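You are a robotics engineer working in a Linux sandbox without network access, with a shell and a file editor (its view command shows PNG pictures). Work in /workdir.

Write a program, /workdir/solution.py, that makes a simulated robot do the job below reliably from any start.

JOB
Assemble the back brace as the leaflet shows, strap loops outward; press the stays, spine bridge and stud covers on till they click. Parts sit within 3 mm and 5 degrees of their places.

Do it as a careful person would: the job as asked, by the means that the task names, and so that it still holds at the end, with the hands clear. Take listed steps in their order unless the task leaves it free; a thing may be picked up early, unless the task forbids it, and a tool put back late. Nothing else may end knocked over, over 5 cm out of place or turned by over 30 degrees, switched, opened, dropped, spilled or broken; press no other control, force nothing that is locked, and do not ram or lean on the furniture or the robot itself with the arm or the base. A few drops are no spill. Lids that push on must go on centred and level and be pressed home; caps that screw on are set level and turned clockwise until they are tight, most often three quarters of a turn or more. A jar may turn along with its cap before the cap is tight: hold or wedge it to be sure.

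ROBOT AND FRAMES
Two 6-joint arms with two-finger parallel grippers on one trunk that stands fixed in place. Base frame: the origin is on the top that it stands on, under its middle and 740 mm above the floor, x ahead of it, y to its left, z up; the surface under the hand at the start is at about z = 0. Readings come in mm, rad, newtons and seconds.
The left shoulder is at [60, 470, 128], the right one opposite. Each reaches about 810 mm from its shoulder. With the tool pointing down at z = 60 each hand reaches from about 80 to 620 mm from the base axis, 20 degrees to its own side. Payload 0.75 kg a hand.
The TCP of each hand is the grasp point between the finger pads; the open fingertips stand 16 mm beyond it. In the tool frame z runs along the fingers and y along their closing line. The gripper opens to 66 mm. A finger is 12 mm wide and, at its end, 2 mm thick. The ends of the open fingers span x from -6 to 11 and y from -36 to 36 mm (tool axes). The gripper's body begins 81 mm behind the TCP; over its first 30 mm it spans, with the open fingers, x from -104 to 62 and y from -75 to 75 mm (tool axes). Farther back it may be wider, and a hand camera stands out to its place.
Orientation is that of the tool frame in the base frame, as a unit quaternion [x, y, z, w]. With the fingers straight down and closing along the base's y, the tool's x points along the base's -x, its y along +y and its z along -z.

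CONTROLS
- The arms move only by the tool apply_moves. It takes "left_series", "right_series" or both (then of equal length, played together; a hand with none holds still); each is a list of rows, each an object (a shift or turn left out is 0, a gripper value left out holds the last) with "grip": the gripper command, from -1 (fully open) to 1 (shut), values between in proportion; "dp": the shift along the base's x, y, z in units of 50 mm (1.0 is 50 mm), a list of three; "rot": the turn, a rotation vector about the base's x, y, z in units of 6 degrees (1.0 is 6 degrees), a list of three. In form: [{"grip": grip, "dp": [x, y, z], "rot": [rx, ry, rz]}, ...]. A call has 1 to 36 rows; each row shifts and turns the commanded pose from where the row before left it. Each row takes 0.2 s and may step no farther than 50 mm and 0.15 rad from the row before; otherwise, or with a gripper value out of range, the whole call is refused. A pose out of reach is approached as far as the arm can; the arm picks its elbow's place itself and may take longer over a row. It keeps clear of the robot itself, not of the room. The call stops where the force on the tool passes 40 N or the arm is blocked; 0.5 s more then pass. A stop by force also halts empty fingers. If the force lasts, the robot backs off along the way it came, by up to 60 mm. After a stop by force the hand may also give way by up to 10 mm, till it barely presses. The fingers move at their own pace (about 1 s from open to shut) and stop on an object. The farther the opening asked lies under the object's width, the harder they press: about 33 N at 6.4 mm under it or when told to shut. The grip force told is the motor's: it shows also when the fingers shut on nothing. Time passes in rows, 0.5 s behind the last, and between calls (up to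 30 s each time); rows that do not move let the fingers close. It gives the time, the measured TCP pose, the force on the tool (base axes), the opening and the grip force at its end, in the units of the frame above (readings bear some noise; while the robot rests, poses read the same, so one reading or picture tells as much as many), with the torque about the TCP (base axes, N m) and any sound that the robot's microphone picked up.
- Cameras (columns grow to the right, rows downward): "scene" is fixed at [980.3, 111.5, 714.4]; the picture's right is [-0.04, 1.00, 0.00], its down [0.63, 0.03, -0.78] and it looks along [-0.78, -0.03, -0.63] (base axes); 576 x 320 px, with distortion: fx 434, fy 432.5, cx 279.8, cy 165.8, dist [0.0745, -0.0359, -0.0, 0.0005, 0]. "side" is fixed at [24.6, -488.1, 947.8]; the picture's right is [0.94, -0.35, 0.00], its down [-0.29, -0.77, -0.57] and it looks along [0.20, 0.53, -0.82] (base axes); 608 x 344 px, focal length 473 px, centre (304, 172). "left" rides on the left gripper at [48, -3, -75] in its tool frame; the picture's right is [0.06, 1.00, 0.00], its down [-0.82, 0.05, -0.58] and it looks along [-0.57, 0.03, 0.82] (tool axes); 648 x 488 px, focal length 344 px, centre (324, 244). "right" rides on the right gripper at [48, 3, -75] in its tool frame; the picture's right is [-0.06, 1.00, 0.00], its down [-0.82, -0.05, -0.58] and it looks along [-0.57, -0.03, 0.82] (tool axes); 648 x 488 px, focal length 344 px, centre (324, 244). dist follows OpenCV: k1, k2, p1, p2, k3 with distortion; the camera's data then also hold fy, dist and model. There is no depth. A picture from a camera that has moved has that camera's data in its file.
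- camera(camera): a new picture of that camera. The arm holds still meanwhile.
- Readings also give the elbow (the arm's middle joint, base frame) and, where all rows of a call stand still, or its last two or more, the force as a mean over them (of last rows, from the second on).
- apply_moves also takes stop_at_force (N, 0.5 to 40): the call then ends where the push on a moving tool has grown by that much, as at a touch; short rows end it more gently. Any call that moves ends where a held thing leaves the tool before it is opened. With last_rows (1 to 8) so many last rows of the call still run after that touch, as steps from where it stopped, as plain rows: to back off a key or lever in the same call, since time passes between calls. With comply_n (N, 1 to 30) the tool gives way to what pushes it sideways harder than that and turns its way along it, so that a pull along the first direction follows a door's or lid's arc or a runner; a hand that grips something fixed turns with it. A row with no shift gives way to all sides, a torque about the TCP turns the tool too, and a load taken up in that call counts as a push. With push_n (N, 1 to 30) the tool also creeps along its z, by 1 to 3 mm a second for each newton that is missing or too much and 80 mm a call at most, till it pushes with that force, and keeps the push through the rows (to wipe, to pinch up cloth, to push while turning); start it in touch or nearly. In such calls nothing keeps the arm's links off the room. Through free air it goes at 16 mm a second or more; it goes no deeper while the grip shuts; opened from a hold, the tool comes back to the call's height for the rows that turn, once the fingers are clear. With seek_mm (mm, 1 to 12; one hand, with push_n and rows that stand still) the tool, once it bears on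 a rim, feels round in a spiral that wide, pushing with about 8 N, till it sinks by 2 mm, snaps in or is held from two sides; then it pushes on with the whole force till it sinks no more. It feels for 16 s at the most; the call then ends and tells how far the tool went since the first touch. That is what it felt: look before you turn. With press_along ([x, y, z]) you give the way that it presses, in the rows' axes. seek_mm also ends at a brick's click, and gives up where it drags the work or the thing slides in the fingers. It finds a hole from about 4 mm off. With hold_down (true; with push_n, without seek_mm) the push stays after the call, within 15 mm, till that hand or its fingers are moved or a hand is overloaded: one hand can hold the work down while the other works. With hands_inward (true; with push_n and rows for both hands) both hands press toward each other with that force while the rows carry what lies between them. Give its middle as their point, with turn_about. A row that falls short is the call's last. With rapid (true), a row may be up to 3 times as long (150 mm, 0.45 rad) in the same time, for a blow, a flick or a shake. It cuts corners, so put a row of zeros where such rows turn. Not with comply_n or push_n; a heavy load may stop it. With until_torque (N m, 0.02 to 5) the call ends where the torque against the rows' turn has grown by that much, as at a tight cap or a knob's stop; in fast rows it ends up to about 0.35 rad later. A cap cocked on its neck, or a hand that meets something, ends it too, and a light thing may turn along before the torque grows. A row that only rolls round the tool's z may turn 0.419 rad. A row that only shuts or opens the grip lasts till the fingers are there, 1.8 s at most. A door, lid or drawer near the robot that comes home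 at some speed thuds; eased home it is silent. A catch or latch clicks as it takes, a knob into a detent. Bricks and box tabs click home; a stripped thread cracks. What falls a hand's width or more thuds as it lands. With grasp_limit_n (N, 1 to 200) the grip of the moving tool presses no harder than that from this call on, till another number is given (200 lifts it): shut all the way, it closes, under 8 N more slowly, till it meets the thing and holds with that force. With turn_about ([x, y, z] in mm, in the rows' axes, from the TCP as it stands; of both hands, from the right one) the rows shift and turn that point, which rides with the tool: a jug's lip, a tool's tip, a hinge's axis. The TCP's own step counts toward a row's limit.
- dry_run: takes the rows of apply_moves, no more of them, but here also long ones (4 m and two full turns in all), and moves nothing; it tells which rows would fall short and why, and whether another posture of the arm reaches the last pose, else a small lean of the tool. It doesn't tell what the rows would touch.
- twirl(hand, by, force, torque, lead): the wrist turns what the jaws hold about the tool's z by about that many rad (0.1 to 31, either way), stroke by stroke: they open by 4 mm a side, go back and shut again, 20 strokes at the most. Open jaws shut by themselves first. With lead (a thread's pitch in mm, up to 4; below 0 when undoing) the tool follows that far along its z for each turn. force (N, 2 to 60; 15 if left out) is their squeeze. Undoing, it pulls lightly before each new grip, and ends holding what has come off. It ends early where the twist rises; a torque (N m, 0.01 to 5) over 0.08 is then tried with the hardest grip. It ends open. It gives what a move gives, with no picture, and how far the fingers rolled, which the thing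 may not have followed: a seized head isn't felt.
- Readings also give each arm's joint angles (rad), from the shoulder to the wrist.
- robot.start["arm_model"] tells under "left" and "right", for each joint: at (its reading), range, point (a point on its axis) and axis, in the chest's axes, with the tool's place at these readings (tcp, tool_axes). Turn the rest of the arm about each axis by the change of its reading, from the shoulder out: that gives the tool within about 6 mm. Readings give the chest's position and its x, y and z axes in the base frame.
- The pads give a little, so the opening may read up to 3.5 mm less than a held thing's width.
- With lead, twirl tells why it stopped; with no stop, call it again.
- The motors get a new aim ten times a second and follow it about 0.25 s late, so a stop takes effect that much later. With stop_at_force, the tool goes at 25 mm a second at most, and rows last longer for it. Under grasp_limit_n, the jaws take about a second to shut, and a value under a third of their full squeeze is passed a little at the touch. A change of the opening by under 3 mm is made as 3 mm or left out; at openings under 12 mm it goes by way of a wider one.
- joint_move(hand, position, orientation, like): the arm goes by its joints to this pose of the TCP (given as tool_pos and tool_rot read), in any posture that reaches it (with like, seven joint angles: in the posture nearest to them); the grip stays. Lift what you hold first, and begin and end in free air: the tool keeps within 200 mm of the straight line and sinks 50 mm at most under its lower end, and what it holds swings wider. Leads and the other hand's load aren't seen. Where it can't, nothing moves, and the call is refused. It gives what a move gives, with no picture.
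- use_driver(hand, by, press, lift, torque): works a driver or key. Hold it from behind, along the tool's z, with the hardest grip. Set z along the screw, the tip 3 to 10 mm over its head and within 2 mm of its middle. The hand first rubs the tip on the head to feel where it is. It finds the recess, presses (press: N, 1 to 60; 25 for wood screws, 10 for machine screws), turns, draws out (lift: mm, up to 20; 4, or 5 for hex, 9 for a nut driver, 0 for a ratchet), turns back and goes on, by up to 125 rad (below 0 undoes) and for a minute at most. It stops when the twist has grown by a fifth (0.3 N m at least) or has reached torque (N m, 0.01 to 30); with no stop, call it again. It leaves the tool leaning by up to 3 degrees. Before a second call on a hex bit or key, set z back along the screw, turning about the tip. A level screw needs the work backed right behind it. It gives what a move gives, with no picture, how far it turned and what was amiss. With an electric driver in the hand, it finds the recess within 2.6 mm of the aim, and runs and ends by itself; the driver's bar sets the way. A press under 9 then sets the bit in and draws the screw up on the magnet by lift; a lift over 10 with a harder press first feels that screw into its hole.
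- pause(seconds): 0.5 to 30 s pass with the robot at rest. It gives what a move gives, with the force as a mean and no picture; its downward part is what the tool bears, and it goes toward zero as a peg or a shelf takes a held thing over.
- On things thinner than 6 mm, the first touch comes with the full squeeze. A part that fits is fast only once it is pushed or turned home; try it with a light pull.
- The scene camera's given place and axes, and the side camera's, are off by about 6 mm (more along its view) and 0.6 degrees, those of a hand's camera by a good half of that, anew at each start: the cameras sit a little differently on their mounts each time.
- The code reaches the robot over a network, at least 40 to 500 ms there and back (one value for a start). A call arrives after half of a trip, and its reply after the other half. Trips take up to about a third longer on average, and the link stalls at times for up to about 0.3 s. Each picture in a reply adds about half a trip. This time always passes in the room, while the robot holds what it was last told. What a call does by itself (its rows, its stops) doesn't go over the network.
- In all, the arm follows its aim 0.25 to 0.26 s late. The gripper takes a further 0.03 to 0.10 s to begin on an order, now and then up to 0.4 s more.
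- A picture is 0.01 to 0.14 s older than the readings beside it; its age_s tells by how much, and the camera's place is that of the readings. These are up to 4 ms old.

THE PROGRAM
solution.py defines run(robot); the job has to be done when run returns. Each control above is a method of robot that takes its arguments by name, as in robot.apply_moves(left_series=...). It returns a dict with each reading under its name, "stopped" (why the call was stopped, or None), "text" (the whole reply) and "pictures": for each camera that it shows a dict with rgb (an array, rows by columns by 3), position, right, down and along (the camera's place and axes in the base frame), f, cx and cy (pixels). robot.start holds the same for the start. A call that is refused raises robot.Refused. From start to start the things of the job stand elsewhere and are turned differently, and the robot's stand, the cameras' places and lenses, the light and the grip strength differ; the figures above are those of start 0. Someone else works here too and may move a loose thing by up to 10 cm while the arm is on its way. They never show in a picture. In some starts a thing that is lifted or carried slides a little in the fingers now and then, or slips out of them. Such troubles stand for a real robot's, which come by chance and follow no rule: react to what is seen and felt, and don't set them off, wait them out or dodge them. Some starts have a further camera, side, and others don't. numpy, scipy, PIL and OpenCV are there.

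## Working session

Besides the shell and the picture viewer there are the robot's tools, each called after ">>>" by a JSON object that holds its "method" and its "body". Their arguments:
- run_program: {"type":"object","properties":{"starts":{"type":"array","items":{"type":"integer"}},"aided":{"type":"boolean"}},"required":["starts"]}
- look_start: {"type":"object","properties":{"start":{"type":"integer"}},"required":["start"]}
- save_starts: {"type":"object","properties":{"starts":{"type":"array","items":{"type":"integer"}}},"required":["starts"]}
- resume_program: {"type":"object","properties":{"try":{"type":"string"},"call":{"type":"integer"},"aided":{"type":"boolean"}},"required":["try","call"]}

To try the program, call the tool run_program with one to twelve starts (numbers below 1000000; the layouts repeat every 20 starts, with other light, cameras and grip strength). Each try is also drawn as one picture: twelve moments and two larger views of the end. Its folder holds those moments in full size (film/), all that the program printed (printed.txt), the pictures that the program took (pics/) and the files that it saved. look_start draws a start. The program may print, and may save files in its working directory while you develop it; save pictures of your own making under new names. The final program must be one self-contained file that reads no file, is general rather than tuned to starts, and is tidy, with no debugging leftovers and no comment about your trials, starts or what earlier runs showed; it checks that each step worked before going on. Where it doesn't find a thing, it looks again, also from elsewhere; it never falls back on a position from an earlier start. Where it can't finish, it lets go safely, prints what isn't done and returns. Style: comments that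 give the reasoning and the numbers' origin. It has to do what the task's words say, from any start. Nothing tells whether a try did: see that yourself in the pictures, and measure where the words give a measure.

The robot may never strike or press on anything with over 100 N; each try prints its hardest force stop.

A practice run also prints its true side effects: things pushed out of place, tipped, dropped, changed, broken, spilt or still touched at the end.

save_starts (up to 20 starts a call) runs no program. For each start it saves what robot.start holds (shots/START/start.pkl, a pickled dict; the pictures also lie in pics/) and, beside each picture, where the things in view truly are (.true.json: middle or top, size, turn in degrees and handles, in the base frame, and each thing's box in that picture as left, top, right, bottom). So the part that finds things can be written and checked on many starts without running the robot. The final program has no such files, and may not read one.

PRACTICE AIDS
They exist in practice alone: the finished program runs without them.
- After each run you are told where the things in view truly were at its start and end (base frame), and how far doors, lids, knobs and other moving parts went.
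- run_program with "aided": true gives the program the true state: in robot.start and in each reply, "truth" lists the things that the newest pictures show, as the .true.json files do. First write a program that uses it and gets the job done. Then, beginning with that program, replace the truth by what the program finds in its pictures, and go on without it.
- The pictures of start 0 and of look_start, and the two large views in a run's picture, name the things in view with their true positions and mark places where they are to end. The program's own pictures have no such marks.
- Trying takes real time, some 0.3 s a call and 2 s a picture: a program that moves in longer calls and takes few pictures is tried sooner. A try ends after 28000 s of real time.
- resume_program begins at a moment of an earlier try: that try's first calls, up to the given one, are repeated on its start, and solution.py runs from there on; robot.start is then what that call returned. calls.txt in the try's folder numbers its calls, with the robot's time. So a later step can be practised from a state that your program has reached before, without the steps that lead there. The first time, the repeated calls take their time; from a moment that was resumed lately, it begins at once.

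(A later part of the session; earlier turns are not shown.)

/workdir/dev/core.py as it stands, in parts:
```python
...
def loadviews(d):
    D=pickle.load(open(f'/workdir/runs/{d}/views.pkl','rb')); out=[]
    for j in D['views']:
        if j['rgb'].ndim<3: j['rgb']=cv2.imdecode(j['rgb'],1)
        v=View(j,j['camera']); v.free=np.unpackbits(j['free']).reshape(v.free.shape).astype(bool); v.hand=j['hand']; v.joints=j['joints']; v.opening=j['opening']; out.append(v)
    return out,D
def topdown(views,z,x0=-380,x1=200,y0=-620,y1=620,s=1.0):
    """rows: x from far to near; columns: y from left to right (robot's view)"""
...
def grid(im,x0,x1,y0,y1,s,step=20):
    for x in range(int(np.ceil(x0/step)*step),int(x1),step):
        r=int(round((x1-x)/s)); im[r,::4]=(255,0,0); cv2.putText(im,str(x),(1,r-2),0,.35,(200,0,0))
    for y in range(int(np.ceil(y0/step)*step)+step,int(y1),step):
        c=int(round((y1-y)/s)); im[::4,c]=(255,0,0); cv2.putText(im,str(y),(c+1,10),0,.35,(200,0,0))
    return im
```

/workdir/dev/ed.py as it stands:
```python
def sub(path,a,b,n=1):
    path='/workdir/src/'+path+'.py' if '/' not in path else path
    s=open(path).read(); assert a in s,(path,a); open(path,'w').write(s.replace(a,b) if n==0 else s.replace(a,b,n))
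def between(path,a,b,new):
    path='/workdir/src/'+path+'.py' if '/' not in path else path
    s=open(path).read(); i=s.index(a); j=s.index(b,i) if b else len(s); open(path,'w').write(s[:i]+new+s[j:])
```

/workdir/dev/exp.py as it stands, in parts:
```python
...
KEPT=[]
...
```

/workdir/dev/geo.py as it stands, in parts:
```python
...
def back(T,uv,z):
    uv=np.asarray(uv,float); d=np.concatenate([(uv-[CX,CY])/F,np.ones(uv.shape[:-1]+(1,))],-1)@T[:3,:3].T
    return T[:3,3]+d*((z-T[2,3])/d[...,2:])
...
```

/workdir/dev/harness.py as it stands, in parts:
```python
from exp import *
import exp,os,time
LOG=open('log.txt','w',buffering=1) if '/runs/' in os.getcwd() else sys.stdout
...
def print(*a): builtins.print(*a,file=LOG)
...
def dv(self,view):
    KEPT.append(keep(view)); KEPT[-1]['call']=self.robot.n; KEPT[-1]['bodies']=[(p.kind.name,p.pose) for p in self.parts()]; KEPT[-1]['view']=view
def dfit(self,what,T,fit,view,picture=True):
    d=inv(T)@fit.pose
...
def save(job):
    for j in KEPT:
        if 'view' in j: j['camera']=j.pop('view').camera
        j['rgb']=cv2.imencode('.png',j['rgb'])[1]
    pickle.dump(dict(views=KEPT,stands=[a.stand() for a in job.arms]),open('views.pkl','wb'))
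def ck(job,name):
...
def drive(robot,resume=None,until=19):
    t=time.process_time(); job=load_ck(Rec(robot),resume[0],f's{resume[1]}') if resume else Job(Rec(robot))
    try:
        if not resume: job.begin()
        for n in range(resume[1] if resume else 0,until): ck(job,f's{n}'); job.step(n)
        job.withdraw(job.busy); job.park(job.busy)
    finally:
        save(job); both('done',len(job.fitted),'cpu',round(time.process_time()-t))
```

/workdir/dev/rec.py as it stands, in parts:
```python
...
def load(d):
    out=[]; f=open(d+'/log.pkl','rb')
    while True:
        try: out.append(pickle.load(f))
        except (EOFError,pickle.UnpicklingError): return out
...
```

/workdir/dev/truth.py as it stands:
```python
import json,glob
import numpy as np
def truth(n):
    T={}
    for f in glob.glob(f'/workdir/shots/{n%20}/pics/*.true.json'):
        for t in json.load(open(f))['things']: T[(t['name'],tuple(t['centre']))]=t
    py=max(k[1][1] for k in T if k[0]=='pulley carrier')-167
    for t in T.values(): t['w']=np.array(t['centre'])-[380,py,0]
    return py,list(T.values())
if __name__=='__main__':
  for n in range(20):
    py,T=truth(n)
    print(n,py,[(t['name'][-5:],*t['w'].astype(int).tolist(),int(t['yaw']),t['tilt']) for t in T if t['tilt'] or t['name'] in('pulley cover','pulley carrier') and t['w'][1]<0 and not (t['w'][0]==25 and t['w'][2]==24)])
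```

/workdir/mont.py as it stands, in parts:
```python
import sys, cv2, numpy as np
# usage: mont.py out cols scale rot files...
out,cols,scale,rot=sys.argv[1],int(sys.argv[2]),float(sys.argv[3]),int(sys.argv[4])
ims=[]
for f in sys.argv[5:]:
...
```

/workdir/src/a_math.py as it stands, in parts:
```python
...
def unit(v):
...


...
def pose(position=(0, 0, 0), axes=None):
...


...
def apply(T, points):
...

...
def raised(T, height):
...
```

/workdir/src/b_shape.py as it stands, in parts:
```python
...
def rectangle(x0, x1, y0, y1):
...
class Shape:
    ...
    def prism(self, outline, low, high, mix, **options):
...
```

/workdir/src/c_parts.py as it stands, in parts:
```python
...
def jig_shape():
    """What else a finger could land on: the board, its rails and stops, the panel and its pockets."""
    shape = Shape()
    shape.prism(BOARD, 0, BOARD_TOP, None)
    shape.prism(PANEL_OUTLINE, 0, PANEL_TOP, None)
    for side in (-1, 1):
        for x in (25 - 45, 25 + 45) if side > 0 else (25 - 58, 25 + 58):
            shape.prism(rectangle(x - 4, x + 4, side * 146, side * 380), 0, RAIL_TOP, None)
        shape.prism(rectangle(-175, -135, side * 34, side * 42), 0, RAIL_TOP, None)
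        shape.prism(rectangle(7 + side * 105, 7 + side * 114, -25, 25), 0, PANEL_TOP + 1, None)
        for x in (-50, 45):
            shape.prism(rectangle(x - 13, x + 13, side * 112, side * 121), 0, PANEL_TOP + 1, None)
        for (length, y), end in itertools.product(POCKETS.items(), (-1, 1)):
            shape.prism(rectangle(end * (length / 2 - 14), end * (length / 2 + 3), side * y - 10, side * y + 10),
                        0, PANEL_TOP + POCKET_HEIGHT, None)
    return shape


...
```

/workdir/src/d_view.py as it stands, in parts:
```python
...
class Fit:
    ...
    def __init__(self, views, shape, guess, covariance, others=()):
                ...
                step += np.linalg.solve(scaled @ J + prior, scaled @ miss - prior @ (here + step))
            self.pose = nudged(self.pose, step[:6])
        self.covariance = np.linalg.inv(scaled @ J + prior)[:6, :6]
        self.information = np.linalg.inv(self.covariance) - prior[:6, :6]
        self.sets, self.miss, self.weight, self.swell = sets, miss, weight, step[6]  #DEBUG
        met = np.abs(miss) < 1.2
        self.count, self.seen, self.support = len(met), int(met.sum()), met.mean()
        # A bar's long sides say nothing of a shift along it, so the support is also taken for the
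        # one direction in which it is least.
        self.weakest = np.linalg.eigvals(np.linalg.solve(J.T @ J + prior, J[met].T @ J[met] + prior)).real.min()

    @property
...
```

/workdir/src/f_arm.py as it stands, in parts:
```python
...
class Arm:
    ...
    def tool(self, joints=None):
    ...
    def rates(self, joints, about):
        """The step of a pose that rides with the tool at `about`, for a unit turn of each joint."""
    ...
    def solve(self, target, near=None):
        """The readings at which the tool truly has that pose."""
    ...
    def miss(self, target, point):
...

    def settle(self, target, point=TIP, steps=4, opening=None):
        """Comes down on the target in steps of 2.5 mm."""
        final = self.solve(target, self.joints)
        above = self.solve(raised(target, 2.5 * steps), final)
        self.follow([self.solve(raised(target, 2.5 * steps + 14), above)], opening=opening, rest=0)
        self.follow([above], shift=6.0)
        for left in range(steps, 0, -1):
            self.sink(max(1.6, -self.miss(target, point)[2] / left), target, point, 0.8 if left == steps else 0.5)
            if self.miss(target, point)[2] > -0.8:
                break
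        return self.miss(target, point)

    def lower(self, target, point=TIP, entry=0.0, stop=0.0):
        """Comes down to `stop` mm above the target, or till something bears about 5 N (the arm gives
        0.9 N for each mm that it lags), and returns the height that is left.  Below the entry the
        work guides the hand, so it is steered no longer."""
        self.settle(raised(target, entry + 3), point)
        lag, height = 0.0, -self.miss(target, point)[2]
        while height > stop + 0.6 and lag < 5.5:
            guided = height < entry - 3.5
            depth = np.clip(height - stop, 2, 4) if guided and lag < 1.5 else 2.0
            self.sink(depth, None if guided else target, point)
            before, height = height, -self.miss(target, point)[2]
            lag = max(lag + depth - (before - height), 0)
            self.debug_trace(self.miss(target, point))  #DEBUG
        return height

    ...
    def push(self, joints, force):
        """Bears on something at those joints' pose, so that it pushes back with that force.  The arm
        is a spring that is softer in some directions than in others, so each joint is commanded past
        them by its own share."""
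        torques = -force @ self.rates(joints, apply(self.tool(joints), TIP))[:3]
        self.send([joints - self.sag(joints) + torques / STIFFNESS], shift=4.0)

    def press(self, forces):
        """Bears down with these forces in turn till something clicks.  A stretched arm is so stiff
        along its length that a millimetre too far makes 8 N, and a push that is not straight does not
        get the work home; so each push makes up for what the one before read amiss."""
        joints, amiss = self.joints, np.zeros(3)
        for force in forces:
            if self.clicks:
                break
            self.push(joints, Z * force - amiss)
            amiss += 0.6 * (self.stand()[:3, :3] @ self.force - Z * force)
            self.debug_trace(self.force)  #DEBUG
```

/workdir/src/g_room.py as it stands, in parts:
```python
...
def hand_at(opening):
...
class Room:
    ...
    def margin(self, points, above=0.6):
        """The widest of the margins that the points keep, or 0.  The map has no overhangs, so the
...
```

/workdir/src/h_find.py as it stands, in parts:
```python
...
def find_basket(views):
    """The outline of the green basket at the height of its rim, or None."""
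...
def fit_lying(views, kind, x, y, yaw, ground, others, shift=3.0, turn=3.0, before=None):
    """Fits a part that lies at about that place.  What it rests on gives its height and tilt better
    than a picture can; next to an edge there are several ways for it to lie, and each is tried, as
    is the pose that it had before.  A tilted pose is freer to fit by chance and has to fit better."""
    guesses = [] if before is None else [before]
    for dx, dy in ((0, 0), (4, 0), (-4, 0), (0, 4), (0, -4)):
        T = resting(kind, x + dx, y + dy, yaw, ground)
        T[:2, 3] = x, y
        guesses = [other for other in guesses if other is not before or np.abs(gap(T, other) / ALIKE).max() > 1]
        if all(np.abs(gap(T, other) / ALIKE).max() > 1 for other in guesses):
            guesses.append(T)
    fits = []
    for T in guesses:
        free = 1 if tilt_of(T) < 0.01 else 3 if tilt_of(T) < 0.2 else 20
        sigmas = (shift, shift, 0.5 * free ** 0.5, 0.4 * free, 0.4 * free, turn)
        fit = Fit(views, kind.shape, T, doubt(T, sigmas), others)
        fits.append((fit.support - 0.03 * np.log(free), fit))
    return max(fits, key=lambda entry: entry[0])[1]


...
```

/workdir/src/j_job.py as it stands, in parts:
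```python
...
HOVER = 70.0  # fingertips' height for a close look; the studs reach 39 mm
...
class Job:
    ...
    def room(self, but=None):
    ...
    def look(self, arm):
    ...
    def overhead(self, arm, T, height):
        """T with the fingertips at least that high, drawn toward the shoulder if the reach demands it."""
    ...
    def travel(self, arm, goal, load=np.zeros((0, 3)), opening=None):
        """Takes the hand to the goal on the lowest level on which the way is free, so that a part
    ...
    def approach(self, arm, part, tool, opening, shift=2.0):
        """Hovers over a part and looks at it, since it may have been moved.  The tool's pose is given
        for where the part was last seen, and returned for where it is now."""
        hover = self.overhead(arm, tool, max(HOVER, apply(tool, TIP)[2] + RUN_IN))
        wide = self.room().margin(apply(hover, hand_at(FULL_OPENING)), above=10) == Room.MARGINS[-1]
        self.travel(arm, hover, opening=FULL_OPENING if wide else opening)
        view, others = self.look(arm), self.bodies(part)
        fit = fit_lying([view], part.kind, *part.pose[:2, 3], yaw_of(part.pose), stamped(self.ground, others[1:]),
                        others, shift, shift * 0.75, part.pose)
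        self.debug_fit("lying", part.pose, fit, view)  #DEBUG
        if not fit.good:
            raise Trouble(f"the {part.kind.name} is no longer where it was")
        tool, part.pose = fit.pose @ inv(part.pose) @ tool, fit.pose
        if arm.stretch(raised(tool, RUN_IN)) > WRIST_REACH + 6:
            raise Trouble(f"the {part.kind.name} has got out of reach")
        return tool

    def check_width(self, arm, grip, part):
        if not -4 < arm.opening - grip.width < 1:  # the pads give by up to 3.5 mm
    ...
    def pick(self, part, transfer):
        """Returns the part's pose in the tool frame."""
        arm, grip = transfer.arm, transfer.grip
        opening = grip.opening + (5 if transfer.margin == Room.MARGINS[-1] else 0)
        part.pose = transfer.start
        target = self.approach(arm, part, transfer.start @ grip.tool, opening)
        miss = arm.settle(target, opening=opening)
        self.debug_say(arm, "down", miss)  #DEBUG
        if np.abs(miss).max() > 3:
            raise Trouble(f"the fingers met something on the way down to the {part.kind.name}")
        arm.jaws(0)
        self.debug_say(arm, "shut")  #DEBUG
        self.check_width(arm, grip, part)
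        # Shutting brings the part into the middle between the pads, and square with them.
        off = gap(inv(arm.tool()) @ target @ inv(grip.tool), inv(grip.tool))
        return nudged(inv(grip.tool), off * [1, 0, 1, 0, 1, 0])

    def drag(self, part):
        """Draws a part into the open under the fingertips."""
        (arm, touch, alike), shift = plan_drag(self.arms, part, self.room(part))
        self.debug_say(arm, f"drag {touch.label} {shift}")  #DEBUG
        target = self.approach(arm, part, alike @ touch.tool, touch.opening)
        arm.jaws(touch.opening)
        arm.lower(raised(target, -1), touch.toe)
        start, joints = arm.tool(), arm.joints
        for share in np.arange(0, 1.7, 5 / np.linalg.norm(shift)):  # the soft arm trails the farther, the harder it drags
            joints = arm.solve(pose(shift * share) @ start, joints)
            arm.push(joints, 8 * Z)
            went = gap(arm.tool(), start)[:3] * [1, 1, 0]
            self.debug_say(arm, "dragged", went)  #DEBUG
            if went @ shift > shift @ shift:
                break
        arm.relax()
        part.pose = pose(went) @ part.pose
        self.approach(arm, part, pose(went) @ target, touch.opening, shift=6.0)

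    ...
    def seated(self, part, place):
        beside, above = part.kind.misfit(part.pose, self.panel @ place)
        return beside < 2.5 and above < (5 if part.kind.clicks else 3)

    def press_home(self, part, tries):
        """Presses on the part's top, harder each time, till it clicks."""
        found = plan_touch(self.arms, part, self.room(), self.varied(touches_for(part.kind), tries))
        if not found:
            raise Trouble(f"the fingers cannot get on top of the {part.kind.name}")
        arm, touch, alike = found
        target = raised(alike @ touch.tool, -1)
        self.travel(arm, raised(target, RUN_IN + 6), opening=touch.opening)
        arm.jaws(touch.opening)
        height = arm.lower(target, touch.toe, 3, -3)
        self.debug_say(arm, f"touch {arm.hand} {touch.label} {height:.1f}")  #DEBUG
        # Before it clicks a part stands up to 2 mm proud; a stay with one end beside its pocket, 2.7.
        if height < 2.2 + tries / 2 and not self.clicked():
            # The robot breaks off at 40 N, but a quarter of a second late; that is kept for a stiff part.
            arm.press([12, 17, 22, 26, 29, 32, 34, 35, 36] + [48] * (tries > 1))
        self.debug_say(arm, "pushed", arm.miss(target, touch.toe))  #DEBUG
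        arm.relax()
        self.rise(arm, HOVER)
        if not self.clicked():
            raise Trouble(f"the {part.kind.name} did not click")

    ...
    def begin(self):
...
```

```bash
cd /workdir; for s in 1 3 5 11 17; do echo == $s; grep -B7 -A3 "^Step" runs/024_start$s/log.txt | grep -vE "panel #|carrier #" | sed -E 's/\[\[.*//' | cut -c1-170 | head -40; done
```

```text
== 1
   lying #24 166 1.0 1.0 [ 0.1 -0.6 -0.1  0.   0.3 -0.2] z 17.0
   down @64 z 21.0 F [0. 0. 2.] w 26.0 [-0.3 -0.   0.1]   
   shut @65 z 20.2 F [-2.  0.  3.] w 13.0    
   held #25 138 0.7 0.15 [-0.  -0.4 -0.1  0.  -0.3 -0.3] z 44.5
   lowered 2.1 @80 z 18.0 F [ 2. -3.  6.] w 12.7    
   seated #26 163 0.96 0.03 [ 0.  -0.7 -0.2  0.1 -0.6  0. ] z 12.8
Step 1: the long stay does not sit at its place.
   stock 19 of 19 [('ulley', -316, -79, 0, 0), ('ulley', -212, -72, 0, 0), ('cover', -161, 329, 9, 0), ('ulley', -211, -191, 0, 0), ('cover', -330, 201, 0, 0), ('cover', 
0 long stay [ 3. 15. 15.] ('right', (-36, 2.5, 0, 10), 5.3, True)
   lying #37 90 1.0 1.0 [-0.8  0.5  3.7  1.6  1.8 -0. ] z 18.4
--
   lowered 7.9 @184 z 23.5 F [-0.  1. 12.] w 12.7    
   held #43 159 0.79 0.01 [-0.1  0.  -0.9  0.   1.2  0.1] z 34.9
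   lowered 3.6 @197 z 19.3 F [0. 2. 8.] w 12.7    
   held #44 159 0.78 0.23 [-0.  -0.  -0.4  0.   0.4 -0.1] z 36.4
   lowered 3.5 @210 z 19.0 F [-1.  2. 11.] w 12.7    
Step 1: the long stay would not go on.
   stock 19 of 19 [('ulley', -315, -79, 0, 0), ('ulley', -212, -72, 0, 0), ('cover', -161, 329, 8, 0), ('ulley', -211, -191, 0, 0), ('cover', -330, 201, 0, 0), ('cover', 
0 long stay [ 3. 15. 15.] ('right', (-22, 2.5, 0, 10), 3.9, True)
   lying #55 87 1.0 1.0 [-1.6  0.6  3.6  1.8  1.8 -0. ] z 18.4
--
   lowered 3.5 @331 z 19.6 F [-3. -3. 10.] w 12.7    
   held #61 141 0.82 0.69 [-0.1 -0.1 -0.4 -0.   0.6 -0.1] z 37.8
   lowered 3.4 @345 z 19.4 F [ 2.  4. 10.] w 12.7    
   held #62 138 0.79 0.69 [-0.1 -0.  -0.4 -0.   0.7  0. ] z 41.1
   lowered 3.3 @358 z 19.6 F [-2. -2.  8.] w 12.7    
Step 1: the long stay would not go on.
   stock 19 of 19 [('ulley', -316, -79, 0, 0), ('ulley', -213, -72, -1, 0), ('cover', -161, 330, 8, 0), ('ulley', -211, -191, 0, 0), ('cover', -330, 201, 0, 0), ('cover',
0 long stay [ 4. 15. 15.] ('right', (-22, 2.5, 0, 18), 4.7, True)
   lying #73 152 1.0 1.0 [-1.1  0.3  3.7  1.4  1.7 -0.1] z 18.3
--
   lowered 7.6 @474 z 24.9 F [-0.  2. 11.] w 12.7    
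   held #79 136 0.86 0.73 [-0.1  0.1 -0.5  0.   0.9  0.2] z 38.2
   lowered 3.4 @488 z 20.8 F [ 0.  4. 10.] w 12.7    
   held #80 133 0.82 0.71 [ 0.1 -0.2  0.2 -0.1 -0.5 -0.4] z 39.9
   lowered 3.5 @502 z 21.0 F [-2. -2. 12.] w 12.7    
Step 1: the long stay would not go on.
   stock 19 of 19 [('ulley', -316, -79, 0, 0), ('ulley', -213, -72, -1, 0), ('cover', -161, 329, 8, 0), ('ulley', -211, -191, 0, 0), ('cover', -331, 201, 0, 0), ('cover',
0 long stay [ 4. 16. 15.] ('right', (-36, 2.5, 0, 0), 5.6, True)
   lying #91 99 1.0 1.0 [-1.2  0.5  3.6  1.4  1.8 -0. ] z 18.4
== 3
   lowered 0.3 @417 z 20.4 F [-0. -1.  9.] w 20.3    
   seated #50 62 0.81 0.49 [ 0.3  0.2  1.   0.1 -0.6 -0. ] z 19.0
9 pulley [-271. -181.   -0.] ('left', (0, 2.0, 0, 10), 3.3, True)
   lying #51 65 0.92 0.81 [-0.5  0.3 -0.3 -0.   0.1 -0. ] z -0.4
   down @430 z 2.4 F [0. 0. 2.] w 34.0 [-0.9  0.2  0. ]   
   shut @431 z 1.1 F [ 1. -2.  1.] w 0.0    
Step 10: the pulley is not between the fingers.
   stock 10 of 10 [('ulley', -239, -284, 0, 0), ('cover', -142, 289, 9, 0), ('cover', -239, 258, 0, 0), ('ulley', -200, -238, 5, 32), ('cover', -86, 256, 9, 0), ('cover',
9 pulley [-366. -186.   -0.] ('right', (0, 2.0, 0, -10), 3.8, False)
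   lying #62 59 1.0 1.0 [ 0.1  0.1 -0.  -0.  -0.  -0. ] z -0.1
--
   held #65 46 0.54 0.21 [-0.7 -0.1  0.5  0.1 -7.2 -0. ] z 52.6
   lowered 0.5 @506 z 19.6 F [ 0. -1.  4.] w 20.8    
   seated #66 59 0.98 0.93 [-1.2  0.   0.5  0.1 -0.5 -0. ] z 18.5
10 pulley [-200. -238.    5.] ('right', (0, 2.0, 0, 26), 5.0, True)
   lying #67 11 1.0 1.0 [ 0.6 -0.6  0.2  0.  -0.8 -0. ] z 5.5
Step 11: the pulley is no longer where it was.
   stock 9 of 9 [('ulley', -239, -284, 0, 0), ('cover', -142, 289, 9, 0), ('cover', -239, 258, 0, 0), ('ulley', -200, -238, 5, 32), ('cover', -86, 256, 9, 0), ('cover', 7
10 pulley [-200. -238.    5.] ('right', (0, 2.0, 0, 26), 5.7, True)
   lying #78 10 1.0 1.0 [ 0.6 -0.7  0.3  0.5 -0.6  0. ] z 5.5
Step 11: the pulley is no longer where it was.
   stock 9 of 9 [('ulley', -239, -284, 0, 0), ('cover', -142, 289, 8, 0), ('cover', -239, 258, 0, 0), ('ulley', -200, -238, 5, 32), ('cover', -86, 256, 9, 0), ('cover', 7
10 pulley [-200. -238.    5.] ('right', (0, 2.0, 0, 26), 5.2, True)
   lying #89 11 1.0 1.0 [ 0.5 -0.5  0.1  0.2 -0.8 -0. ] z 5.3
Step 11: the pulley is no longer where it was.
   stock 9 of 9 [('ulley', -239, -284, 0, 0), ('cover', -142, 289, 8, 0), ('cover', -239, 258, 0, 0), ('ulley', -200, -238, 5, 32), ('cover', -86, 256, 9, 0), ('cover', 7
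10 pulley [-200. -238.    5.] ('left', (0, 4.0, 0, 26), 6.8, True)
   lying #100 66 0.94 0.83 [-0.1  0.7 -0.1  0.9 -0.9  4.2] z 5.3
== 5
   lowered 0.3 @426 z 20.0 F [ 1. -0.  7.] w 20.6    
   seated #53 51 1.0 1.0 [-2.  -0.8  2.5 -0.   0.5  0. ] z 20.5
10 pulley [-179. -119.    9.] ('left', (0, 2.0, 0, 18), 3.8, True)
   lying #54 65 0.92 0.86 [ 0.2  0.5 -0.1 -0.   0.1  0. ] z 8.6
   down @439 z 12.4 F [-2. -0.  2.] w 33.6 [ 0.5 -0.8 -0.3]   
   shut @440 z 10.9 F [-0. -1.  1.] w 0.0    
Step 11: the pulley is not between the fingers.
   stock 9 of 9 [('ulley', -227, -280, 0, 0), ('cover', -173, 331, 8, 0), ('cover', -124, 301, 9, 0), ('ulley', -179, -199, 9, 0), ('cover', -27, -325, 8, 1), ('cover', -
10 pulley [-123. -192.    9.] ('right', (0, 2.0, 0, -18), 5.1, True)
   lying #65 56 0.98 0.94 [-0.  -0.   0.1  0.  -0.  -0. ] z 8.9
--
   down @503 z 12.2 F [ 0. -1.  2.] w 33.7 [-0.2 -1.  -0.1]   
   shut @504 z 12.1 F [-1.  2.  4.] w 20.3    
   held #69 47 0.81 0.43 [-0.7 -0.2  0.4 -0.   1.1 -0. ] z 63.7
   lowered 0.6 @522 z 21.7 F [0. 0. 4.] w 20.3    
   seated #70 64 0.92 0.82 [-1.7 -0.1  1.   0.1 -0.5 -0. ] z 19.0
Step 12: the pulley does not sit at its place.
   stock 8 of 8 [('ulley', 0, -89, 18, 1), ('ulley', -226, -280, 0, 0), ('cover', -173, 331, 8, 0), ('cover', -124, 301, 9, 0), ('cover', -28, -326, 9, 1), ('cover', -204
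12 pulley [-226. -280.   -0.] ('right', (0, 2.0, 0, 18), 4.1, True)
   lying #81 65 0.82 0.59 [ 0.1 -0.1 -0.1  0.1 -0.1 -0. ] z -0.2
== 11
   shut @65 z 18.9 F [-1.  0.  3.] w 12.7    
   held #25 148 0.9 0.59 [-0.  -0.1 -0.2  0.1  0.3  0.1] z 45.0
   lowered 1.4 @81 z 16.3 F [-1. -1.  9.] w 12.7    
   seated #26 165 1.0 1.0 [ 0.6 -0.5  1.4  0.1  0.3 -0. ] z 14.4
   touch left (0, 9.0, 90, 10) 0.9 @99 z 22.7 F [ 3. -4.  8.] w 21.6    
   pushed @108 z 21.4 F [ 0.  0. 38.] w 21.8 [-1.   2.1  0.4]   
Step 1: the long stay did not click.
   stock 19 of 19 [('ulley', -238, -284, 0, 0), ('ulley', -223, -202, 0, 0), ('ulley', -155, -282, 9, 0), ('cover', -153, 153, 9, 0), ('ulley', -153, -104, 8, 0), ('cover
   touch left (0, 9.0, 90, 10) 1.0 @147 z 22.8 F [-5.  6.  6.] w 21.8    
   pushed @152 z 21.1 F [-0. -3. 29.] w 22.1 [-0.4  1.   0.7]  snap 
--
   shut @270 z 21.4 F [0. 1. 4.] w 12.7    
   held #44 105 0.78 0.17 [-0.  -0.1 -0.3 -0.   0.2 -0. ] z 44.8
   lowered 1.3 @285 z 18.6 F [-3.  6.  5.] w 12.7    
   seated #45 128 1.0 1.0 [ 0.3 -0.5  0.9  0.  -0.1  0. ] z 13.9
   touch right (0, 9.0, 90, 10) 0.7 @305 z 22.6 F [3. 4. 7.] w 22.2    
   pushed @314 z 21.5 F [ 2. -1. 36.] w 21.7 [-0.4 -2.   0.3]   
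Step 4: the short stay did not click.
   stock 16 of 16 [(' stay', 1, -49, 14, 1), ('ulley', -238, -284, 0, 0), ('ulley', -223, -203, 0, 0), ('ulley', -155, -282, 9, 0), ('cover', -153, 153, 8, 0), ('ulley', 
   touch right (0, 9.0, 90, 10) 0.9 @353 z 22.8 F [-2. -0.  6.] w 21.8    
   pushed @362 z 21.2 F [-4. -4. 36.] w 22.0 [-0.6 -2.2  0.5]   
Step 4: the short stay did not click.
   stock 16 of 16 [(' stay', 1, -49, 14, 1), ('ulley', -238, -284, 0, 0), ('ulley', -224, -202, -1, 0), ('ulley', -155, -282, 8, 0), ('cover', -153, 153, 8, 0), ('ulley',
   touch right (0, 9.0, 0, 0) 0.7 @403 z 21.7 F [ 2.  4. 11.] w 0.0    
Step 4: the right arm was stopped: stopped in row 7 (right hand): the force on the tool passed its limit at 42 N (the readings are from after the stop); the commanded pos
   stock 16 of 16 [(' stay', 1, -49, 12, 1), ('ulley', -238, -284, 0, 0), ('ulley', -224, -203, -1, 0), ('ulley', -155, -282, 8, 0), ('cover', -153, 153, 8, 0), ('ulley',
4 spine bridge [-155.   -0.   16.] ('left', (0, 2.5, 0, 18), 3.9, True)
   lying #76 143 1.0 1.0 [-0.2  0.2  0.9 -0.6  0.4  0.1] z 17.0
--
   lowered 0.3 @640 z 22.5 F [-0.  1.  4.] w 20.5    
   seated #93 60 0.92 0.76 [-0.4  0.7  1.   0.1 -0.7 -0. ] z 19.0
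10 pulley [-121. -234.    8.] ('right', (0, 2.0, 0, 10), 3.3, True)
   lying #94 65 0.91 0.81 [ 0.6  0.1  0.9 -0.3  0.3 -0. ] z 8.6
   down @655 z 12.1 F [1. 0. 1.] w 33.8 [-0.2 -0.1 -0.6]   
   shut @656 z 11.8 F [ 0. -0.  1.] w 0.0    
Step 11: the pulley is not between the fingers.
   stock 9 of 9 [('ulley', -238, -284, -1, 0), ('ulley', -155, -282, 8, 0), ('cover', -153, 153, 8, 0), ('cover', -105, 269, 9, 0), ('cover', 62, -267, 7, 1), ('cover', -
10 pulley [-155. -282.    8.] ('right', (0, 2.0, 0, 10), 4.1, True)
   lying #105 64 0.81 0.69 [0.1 0.3 0.5 0.1 0.  0. ] z 8.8
== 17
   shut @190 z 19.5 F [-0.  0.  4.] w 12.9    
   held #33 118 0.7 0.61 [ 0.2 -0.1  0.2  0.1  0.2  0.3] z 44.7
   lowered 1.7 @206 z 16.8 F [-1.  0.  7.] w 12.9    
   seated #34 132 1.0 1.0 [ 0.4 -0.   1.  -0.1 -0.1 -0.1] z 14.0
   touch left (0, 9.0, 90, 18) 2.3 @222 z 24.8 F [ 0. -1.  1.] w 22.0    
   pushed @222 z 24.8 F [ 0. -1.  1.] w 22.0 [-2.8  1.7 -2.3]   
Step 3: the short stay did not click.
   stock 17 of 17 [(' stay', 1, 47, 14, 1), ('ulley', -212, 18, 0, 0), ('ulley', -166, -90, 9, 0), ('ridge', -155, 0, 16, 0), ('cover', -170, 340, 9, 0), ('cover', -183, 
   touch left (0, 9.0, 90, 18) 1.0 @263 z 23.6 F [ 1.  0. 13.] w 21.7    
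   pushed @271 z 22.9 F [-4.  3. 30.] w 21.3 [ 0.  -0.4 -0.5]  snap 
```

```bash
cd /workdir; for s in 11 17; do grep -E "touch|pushed" runs/024_start$s/log.txt | head -18 | sed -E 's/\.[0-9]([],])/\1/g; s/ +/ /g' | awk '/touch/{sub(/\[\[.*/,"");print;next}{print}' | cut -c1-220; done; sed -n 2,10p runs/024_start1/log.txt | cut -c1-260; python - <<'E'
import sys; sys.path.insert(0,'/workdir/dev')
import rec,numpy as np,truth
L=rec.load('runs/024_start1'); py,_=truth.truth(1)
for i in list(range(55,86)):
    r=L[i][2]
    if L[i][0]=='camera': print(i,[(np.array(t['centre'])-[380,py,0],t['yaw'],t['tilt']) for t in r['truth'] if t['name']=='long stay'])
E
```

```text
 touch left (0, 9, 90, 10) 0.9 @99 z 22.7 F [ 3. -4. 8.] w 21.6 
 pushed @108 z 21.4 F [ 0. 0. 38.] w 21.8 [-1. 2.1 0] [[-2,2,9],[2,-5,15],[0,-2,19],[2,-1,27],[-2,3,27],[-0,0,28],[1,-2,33],[2,-2,37],[0,0,38]]
 touch left (0, 9, 90, 10) 1.0 @147 z 22.8 F [-5. 6. 6.] w 21.8 
 pushed @152 z 21.1 F [-0. -3. 29.] w 22.1 [-0.4 1. 0] snap [[2,-6,12],[-1,4,14],[1,-5,21],[1,2,25],[-0,-3,28]]
 touch right (0, 9, 90, 18) 0.8 @198 z 23.3 F [-0. -3. 8.] w 22.4 
 pushed @204 z 21.8 F [ 0. 4. 28.] w 21.4 [0.4 0.3 0] snap [[0,3,12],[1,3,17],[-0,-0,19],[0,2,27],[-3,-4,25],[0,4,28]]
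 touch left (0, 9, 90, 10) 0.7 @252 z 22.6 F [-2. 4. 12.] w 21.7 
 pushed @259 z 20.9 F [ 2. -5. 32.] w 21.3 [-0.1 -0.4 0] snap [[0,-1,9],[-0,0,14],[1,-3,20],[0,1,22],[0,-2,30],[0,1,33],[1,-5,31]]
 touch right (0, 9, 90, 10) 0.7 @305 z 22.6 F [3. 4. 7.] w 22.2 
 pushed @314 z 21.5 F [ 2. -1. 36.] w 21.7 [-0.4 -2. 0] [[1,3,11],[-0,1,14],[-2,-2,20],[2,4,24],[-0,-1,27],[-0,1,34],[0,-0,30],[1,4,35],[1,-0,35]]
 touch right (0, 9, 90, 10) 0.9 @353 z 22.8 F [-2. -0. 6.] w 21.8 
 pushed @362 z 21.2 F [-4. -4. 36.] w 22.0 [-0.6 -2.2 0] [[-2,0,10],[0,1,14],[5,4,21],[-0,0,28],[0,2,28],[-2,-4,29],[-0,1,31],[4,3,36],[-4,-4,36]]
 touch right (0, 9, 0, 0) 0.7 @403 z 21.7 F [ 2. 4. 11.] w 0.0 
 touch left (0, 10, 0, 18) 0.9 @481 z 32.4 F [-5. 8. 8.] w 21.8 
 pushed @483 z 31.3 F [ 3. -3. 16.] w 21.4 [ 0.4 -0.6 0] snap [[1,-5,10],[2,-2,15]]
 touch right (0, 9, 90, 10) 0.5 @99 z 22.3 F [-2. -1. 6.] w 22.4 
 pushed @100 z 21.2 F [ 2. 3. 11.] w 22.4 [-1. -0.8 0] snap [[1,2,11]]
 touch right (0, 9, 90, 10) 0.6 @172 z 22.5 F [-7. -7. 10.] w 21.7 
 pushed @177 z 21.3 F [ 3. 3. 29.] w 21.7 [1. 1. 0] snap [[0,2,11],[-0,-1,14],[-0,0,19],[2,2,24],[3,2,29]]
 touch left (0, 9, 90, 18) 2.3 @222 z 24.8 F [ 0. -1. 1.] w 22.0 
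 pushed @222 z 24.8 F [ 0. -1. 1.] w 22.0 [-2.8 1.7 -2] 
 touch left (0, 9, 90, 18) 1.0 @263 z 23.6 F [ 1. 0. 13.] w 21.7 
 pushed @271 z 22.9 F [-4. 3. 30.] w 21.3 [ 0. -0.4 -0] snap [[0,-2,11],[-0,-1,15],[1,-1,21],[0,-3,27],[1,0,28],[-2,-1,30],[1,0,32],[-3,3,30]]
 touch right (0, 9, 90, 0) 0.7 @343 z 21.7 F [-1. -2. 12.] w 22.0 
 pushed @348 z 20.8 F [ 2. 2. 30.] w 22.0 [ 0.1 -0.2 0] snap [[3,2,12],[-1,-0,15],[1,0,21],[-1,-0,22],[1,1,30]]
 touch right (0, 10, 0, 10) 0.6 @394 z 31.5 F [-1. -2. 10.] w 22.4 
 pushed @397 z 30.6 F [ 1. 1. 21.] w 22.0 [1. 0.9 0] snap [[-0,0,10],[1,2,14],[1,0,20]]
0 long stay [ 24. 366.  17.] ('left', (-36, 2.5, 0, 18), 6.3, True)
   lying #24 166 1.0 1.0 [ 0.1 -0.6 -0.1  0.   0.3 -0.2] z 17.0
   down @64 z 21.0 F [0. 0. 2.] w 26.0 [-0.3 -0.   0.1]   
   shut @65 z 20.2 F [-2.  0.  3.] w 13.0    
   held #25 138 0.7 0.15 [-0.  -0.4 -0.1  0.  -0.3 -0.3] z 44.5
   panel #25 201 0.95 0.9 [-0.   0.  -0.1 -0.   0.  -0. ] z -0.1
   lowered 2.1 @80 z 18.0 F [ 2. -3.  6.] w 12.7    [[-0.2,-0.3,-6.7],[-0.2,0.1,-5.7],[-0.3,1.1,-5.2],[-0.6,1.2,-5.2],[-2.0,1.0,-3.9],[-1.8,1.2,-2.1]]
   seated #26 163 0.96 0.03 [ 0.  -0.7 -0.2  0.1 -0.6  0. ] z 12.8
Step 1: the long stay does not sit at its place.
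55 [(array([ 25., 365.,  21.]), -90.0, 0), (array([ 25., 277.,  21.]), -90.0, 0)]
58 [(array([ 25., 365.,  21.]), -90.0, 0), (array([ 25., 277.,  21.]), -90.0, 0)]
69 [(array([ 0., 15., 48.]), -90.0, 0), (array([ 25., 277.,  21.]), -90.0, 0)]
85 [(array([ 3., 15., 20.]), -90.0, 2), (array([ 25., 277.,  21.]), -90.0, 0)]
```

```bash
cd /workdir/runs; python ../mont.py /tmp/m.png 3 0.53 0 024_start1/fit_024_lying.jpg 024_start1/fit_025_held.jpg 024_start1/fit_026_seated.jpg 024_start1/fit_037_lying.jpg 024_start3/fit_067_lying.jpg 024_start14/fit_076_lying.jpg
```

```text
(no output)
```

View /tmp/m.png

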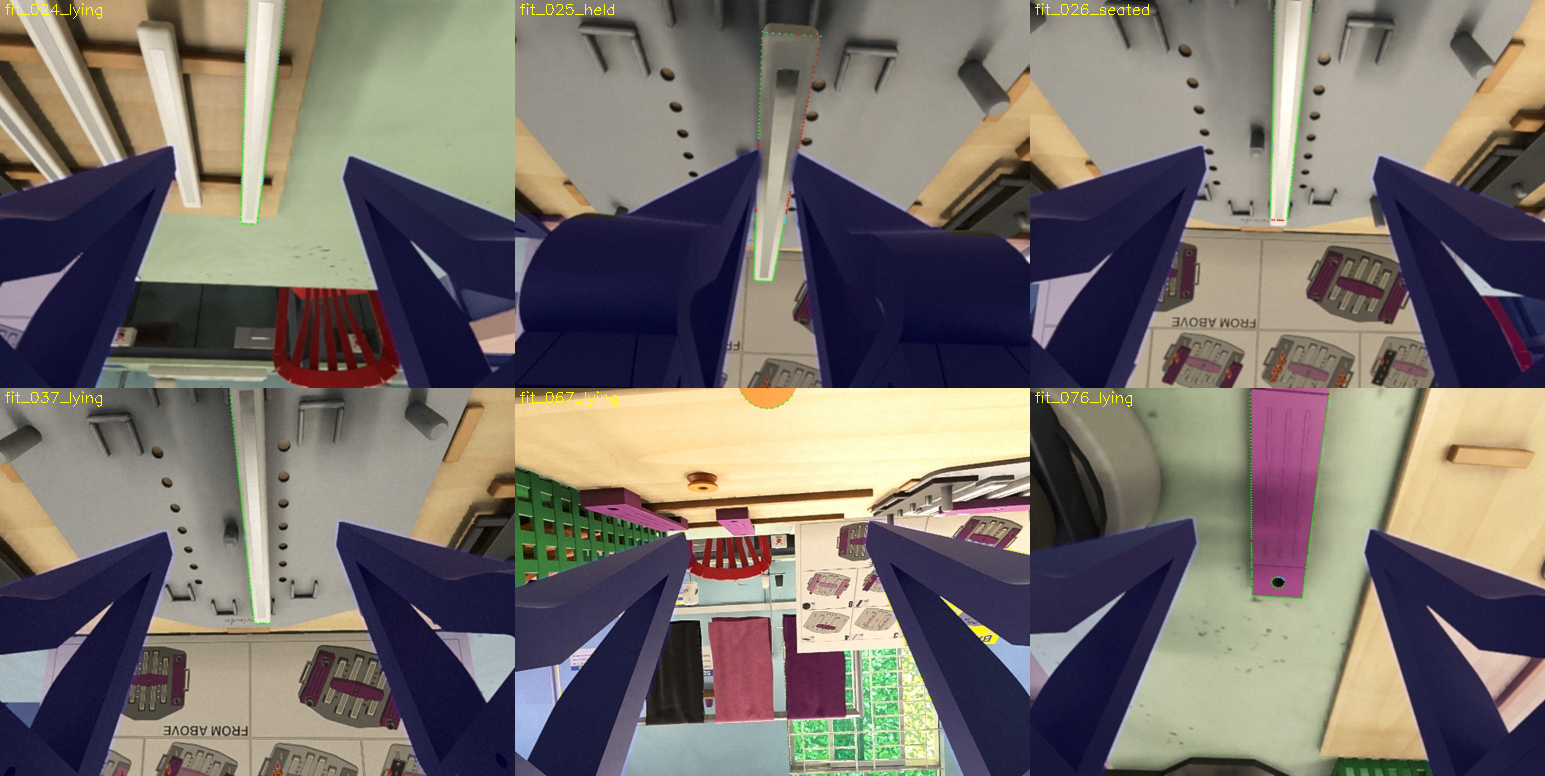

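```bash
cd /workdir/dev; grep -h "touch left (0, 9.0, 90, 18) 2.3" ../runs/024_start17/log.txt | cut -c1-300; python - <<'E'
from ed import *
sub('c_parts','''            shape.prism(rectangle(end * (length / 2 - 14), end * (length / 2 + 3), side * y - 10, side * y + 10),
                        0, PANEL_TOP + POCKET_HEIGHT, None)
''','''            for start, left, right in ((-14, -10, -8), (-14, 8, 10), (1, -10, 10)):
                wall = rectangle(end * (length / 2 + start), end * (length / 2 + 3), side * y + left, side * y + right)
                shape.prism(wall, 0, PANEL_TOP + POCKET_HEIGHT, None)
''')
sub('h_find','fits.append((fit.support - 0.03 * np.log(free), fit))','fits.append((fit.support - 0.03 * np.log(free) + 0.1 * (T is before), fit))')
sub('d_view','''        # one direction in which it is least.
        self.weakest = np.linalg.eigvals(np.linalg.solve(J.T @ J + prior, J[met].T @ J[met] + prior)).real.min()
''','''        # one direction in which it is least.  The two misses that weigh most are put down to chance.
        rest = J[np.argsort((J @ np.linalg.inv(J.T @ J + prior) * J).sum(1) * ~met)[:-2]]
        self.weakest = np.linalg.eigvals(np.linalg.solve(rest.T @ rest + prior, J[met].T @ J[met] + prior)).real.min()
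''')
sub('j_job','''        return beside < 2.5 and above < (5 if part.kind.clicks else 3)
''','''        # A stay rides on its pocket's wall when it is 2.5 mm out; what is on a pin cannot be so far out.
        return beside < (2.5 if part.kind.tint == WHITE else 3.5) and above < (5 if part.kind.clicks else 3.5)
''')
between('f_arm','    def press(self, forces):',None,'''    def press(self, forces):
        """Bears down with these forces in turn till something clicks.  A push that is not straight
        does not get the work home, and a stretched arm is so stiff along its length that a millimetre
        makes 8 N; so wherever the fingertips stray, the next push aims back.  From 30 N on it also
        rocks a little, which frees both the work and the joints' friction."""
        start = aim = self.tool()
        joints, short = self.joints, 0.0
        rock = unit(np.cross(self.rates(joints, start[:3, 3])[:3, 0], Z))
        for force in forces:
            if self.clicks:
                break
            rock = -rock
            joints = self.solve(pose(rock * (force >= 30)) @ aim, joints)
            self.push(joints, force + short)
            short = np.clip(short + 0.6 * (force - self.force[2]), -8, 8)
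            aim = pose(0.7 * self.miss(start, TIP) * [1, 1, 0]) @ aim
            self.debug_trace(np.r_[self.force.round(), self.miss(start, TIP)])  #DEBUG

''')
sub('f_arm','''        """Bears on something at those joints' pose, so that it pushes back with that force.  The arm
        is a spring that is softer in some directions than in others, so each joint is commanded past
        them by its own share."""
        torques = -force @ self.rates(joints, apply(self.tool(joints), TIP))[:3]
''','''        """Bears straight down at those joints' pose.  The arm is a spring that is softer in some
        directions than in others, so each joint is commanded past them by its own share."""
        torques = -force * self.rates(joints, apply(self.tool(joints), TIP))[2]
''')
sub('j_job','arm.push(joints, 8 * Z)','arm.push(joints, 8)')
sub('j_job','''            arm.press([12, 17, 22, 26, 29, 32, 34, 35, 36] + [48] * (tries > 1))
''','''            arm.press([12, 16, 20, 24, 27, 30, 32, 34, 34, 35, 35] + [48] * (tries > 0))
''')
between('j_job','        hover = self.overhead(arm, tool, max(HOVER','        view, others = self.look(arm)','''        height = max(HOVER - apply(tool, TIP)[2], RUN_IN)
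        # Drawn back along its own axis, a leaning hand keeps the part in the picture.
        hover = self.overhead(arm, tool @ pose(Z * height / min(tool[2, 2], -0.7)), HOVER)
        wide = self.room().margin(apply(hover, hand_at(FULL_OPENING)), above=10) == Room.MARGINS[-1]
        self.travel(arm, hover, opening=FULL_OPENING if wide else opening)
''')
sub('j_job','''        miss = arm.settle(target, opening=opening)
''','''        miss = arm.settle(target)
''')
sub('j_job','''has got out of reach")
        return tool
''','''has got out of reach")
        self.travel(arm, raised(tool, RUN_IN), opening=opening)
        return tool
''')
sub('f_arm','def settle(self, target, point=TIP, steps=4, opening=None):','def settle(self, target, point=TIP, steps=4):')
sub('f_arm','above)], opening=opening, rest=0)','above)], rest=0)')
sub('/workdir/dev/harness.py','''KEPT[-1]['view']=view
''','''KEPT[-1]['rgb']=cv2.imencode('.png',view.rgb)[1]
    if not self.loose and not self.fitted: KEPT[-1]['view']=view
''')
sub('/workdir/dev/harness.py','''        j['rgb']=cv2.imencode('.png',j['rgb'])[1]
    pickle.dump(dict(views=KEPT,''','''    pickle.dump(dict(views=KEPT,offset=OFFSET[0],''')
sub('/workdir/dev/harness.py','''    try:
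        if not resume: job.begin()
''','''    OFFSET[0]=job.robot.n
    try:
        if not resume: job.begin(); save(job)
''')
sub('/workdir/dev/harness.py','TR=[]','TR=[]; OFFSET=[0]; import resource')
sub('/workdir/dev/harness.py',"round(time.process_time()-t))","round(time.process_time()-t),'MB',resource.getrusage(0).ru_maxrss//1024)")
sub('/workdir/dev/harness.py','from exp import *','from exp import *\ncv2.setNumThreads(1)')
E
sed -n '/def travel/,/# Calibrating/p' ../src/j_job.py; env | grep -i thread
```

```text
   touch left (0, 9.0, 90, 18) 2.3 @222 z 24.8 F [ 0. -1.  1.] w 22.0    [[-0.6,-0.8,-3.8],[-1.0,-0.3,-1.9],[-2.5,1.2,-2.5],[-2.8,1.7,-2.3]]
    def travel(self, arm, goal, load=np.zeros((0, 3)), opening=None):
        """Takes the hand to the goal on the lowest level on which the way is free, so that a part
        that slips out has not far to fall.  The load is points of that part, in the tool frame."""
        self.use(arm)
        room, now = self.room(), arm.tool()
        points = np.vstack([hand_at(max(arm.opening, opening or 0)), load])
        last = arm.solve(goal, arm.solve(raised(goal, -RUN_IN)) if arm.solve(goal) is None else None)
        for height, detour in itertools.product((55, 80, 125, 180), (False, True)):
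            up, over = (self.overhead(arm, T, height) for T in (now, goal))
            path = [arm.solve(up, arm.joints), arm.solve(over, last)]
            if detour:
                path[1:1] = [arm.solve(self.overhead(arm, self.off_mast(arm, T), height), near) for T, near in zip((up, over), path)]
            stations = np.vstack([np.linspace(a, b, int(np.abs(b - a).max() / 0.02) + 2) for a, b in zip(path, path[1:])])
            ends = min(room.margin(apply(T, points), above=10) for T in (up, over))
            if ends and all(room.margin(apply(arm.tool(joints), points), above=10) >= ends for joints in stations):
                break
        self.debug_say(arm, f"travel {height} {detour}") if height > 55 or detour else None  #DEBUG
        self.rise(arm, height)
        lower = gap(over, goal)[2] > 2
        arm.follow(path[1:], opening=opening, rest=1 if lower else 2)
        if lower:
            arm.slide(goal, rest=2)

    # Calibrating and surveying.
```

```bash
cd /workdir/dev; python - <<'E'
from ed import *
sub('f_arm','while height > stop + 0.6 and lag < 5.5:','while height > stop + 0.6 and lag < (5.5 if self.force[2] > 3.5 else 9):')
E
cd ..; python - <<'E'
import sys; sys.path.insert(0,'/workdir/dev')
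from exp import *
for d in ('022_start0','023_start1','023_start3','024_start14'):
    vs,D=loadviews(d); s=[v for v,j in zip(vs,D['views']) if j.get('survey')] or vs[7:12]+vs[19:24]
    for k in range(0,min(len(s),30),10):
        b=find_basket(s[k:k+10]); print(d,b[b[:,1]>-450].astype(int).tolist(),b.min(0),b.max(0))
vs,D=loadviews('024_start14'); s=[v for v,j in zip(vs,D['views']) if j.get('survey')]
a=grid(topdown(s[:10],15,-260,200,-560,-150,0.6),-260,200,-560,-150,0.6,40); b=grid(topdown(s[:10],101,-260,200,-560,-150,0.6),-260,200,-560,-150,0.6,40)
cv2.imwrite('/tmp/m.png',np.hstack([a,b]))
E
python dev/truth.py | cut -c1-200
```

```text
022_start0 [[-168, -420], [110, -410], [-118, -408], [-166, -408]] [-168. -612.] [ 120. -408.]
023_start1 [[92, -440], [114, -410], [114, -408], [44, -406], [34, -406], [-166, -408], [-168, -422]] [-168. -518.] [ 114. -406.]
023_start1 [[-166, -406], [126, -440], [126, -418], [80, -406]] [-166. -550.] [ 126. -406.]
023_start1 [[-166, -426], [126, -412], [84, -406], [-138, -406], [-156, -408]] [-166. -544.] [ 126. -406.]
023_start3 [[124, -420], [94, -408], [-98, -406], [-158, -406], [-166, -408]] [-166. -644.] [ 124. -406.]
023_start3 [[-166, -408], [124, -436], [106, -412], [-90, -408]] [-166. -648.] [ 124. -408.]
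023_start3 [[-166, -408], [124, -438], [82, -412], [-118, -408]] [-166. -652.] [ 124. -408.]
024_start14 [[104, -414], [104, -410], [-158, -408], [-164, -408], [-166, -410]] [-168. -622.] [ 104. -408.]
024_start14 [[-166, -406], [-168, -430], [88, -428], [88, -426], [28, -406]] [-170. -644.] [  88. -406.]
024_start14 [[-152, -406], [-166, -410], [122, -434], [80, -408], [66, -406]] [-168. -644.] [ 122. -406.]
0 55.0 [('cover', -93, -353, 20, -103, 3)]
1 -45.0 [('cover', 56, -354, 16, 103, 0)]
2 55.0 []
3 105.0 [('rrier', -60, -157, 22, -90, 5), ('ulley', -202, -238, 9, 104, 34), ('cover', 77, -290, 16, 88, 0), ('cover', -15, -373, 16, 90, 0)]
4 -45.0 [('cover', 45, -251, 20, 96, 3), ('cover', 126, -326, 17, 98, 8)]
5 105.0 [('rrier', -54, -176, 23, -97, 5), ('cover', 69, -249, 16, -88, 0), ('cover', -27, -325, 16, 79, 0)]
6 -45.0 []
7 5.0 [('rrier', 11, -189, 24, -100, 0), ('cover', 102, -338, 13, -103, 5)]
8 55.0 [('cover', -22, -267, 16, -70, 0), ('cover', 101, -304, 21, 11, 4)]
9 -45.0 [('rrier', -13, -174, 23, 84, 5), ('cover', -30, -255, 16, 99, 0)]
10 55.0 [('ulley', -202, -237, 9, -1, 34), ('cover', -6, -265, 16, 69, 0)]
11 5.0 [('ulley', -200, -106, 10, -48, 44), ('cover', 62, -267, 16, -90, 0)]
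12 55.0 [('cover', 46, -285, 16, 87, 0)]
13 55.0 [('rrier', 5, -196, 21, 82, 4), ('cover', -57, -357, 16, -102, 0)]
14 55.0 [('cover', -24, -246, 16, 92, 0), ('cover', 46, -369, 16, -93, 0)]
15 -45.0 [('rrier', -30, -184, 24, -67, 0)]
16 -45.0 [('rrier', -17, -180, 23, -93, 5), ('ulley', -205, -73, 8, 12, 27), ('cover', 70, -269, 16, -77, 0)]
17 -45.0 [('cover', -25, -347, 16, 95, 0)]
18 5.0 [('rrier', -62, -170, 22, 86, 5), ('ulley', -199, -143, 10, 169, 44), ('ulley', -199, -213, 11, 147, 44)]
19 55.0 [('cover', -13, -275, 16, -86, 0)]
```

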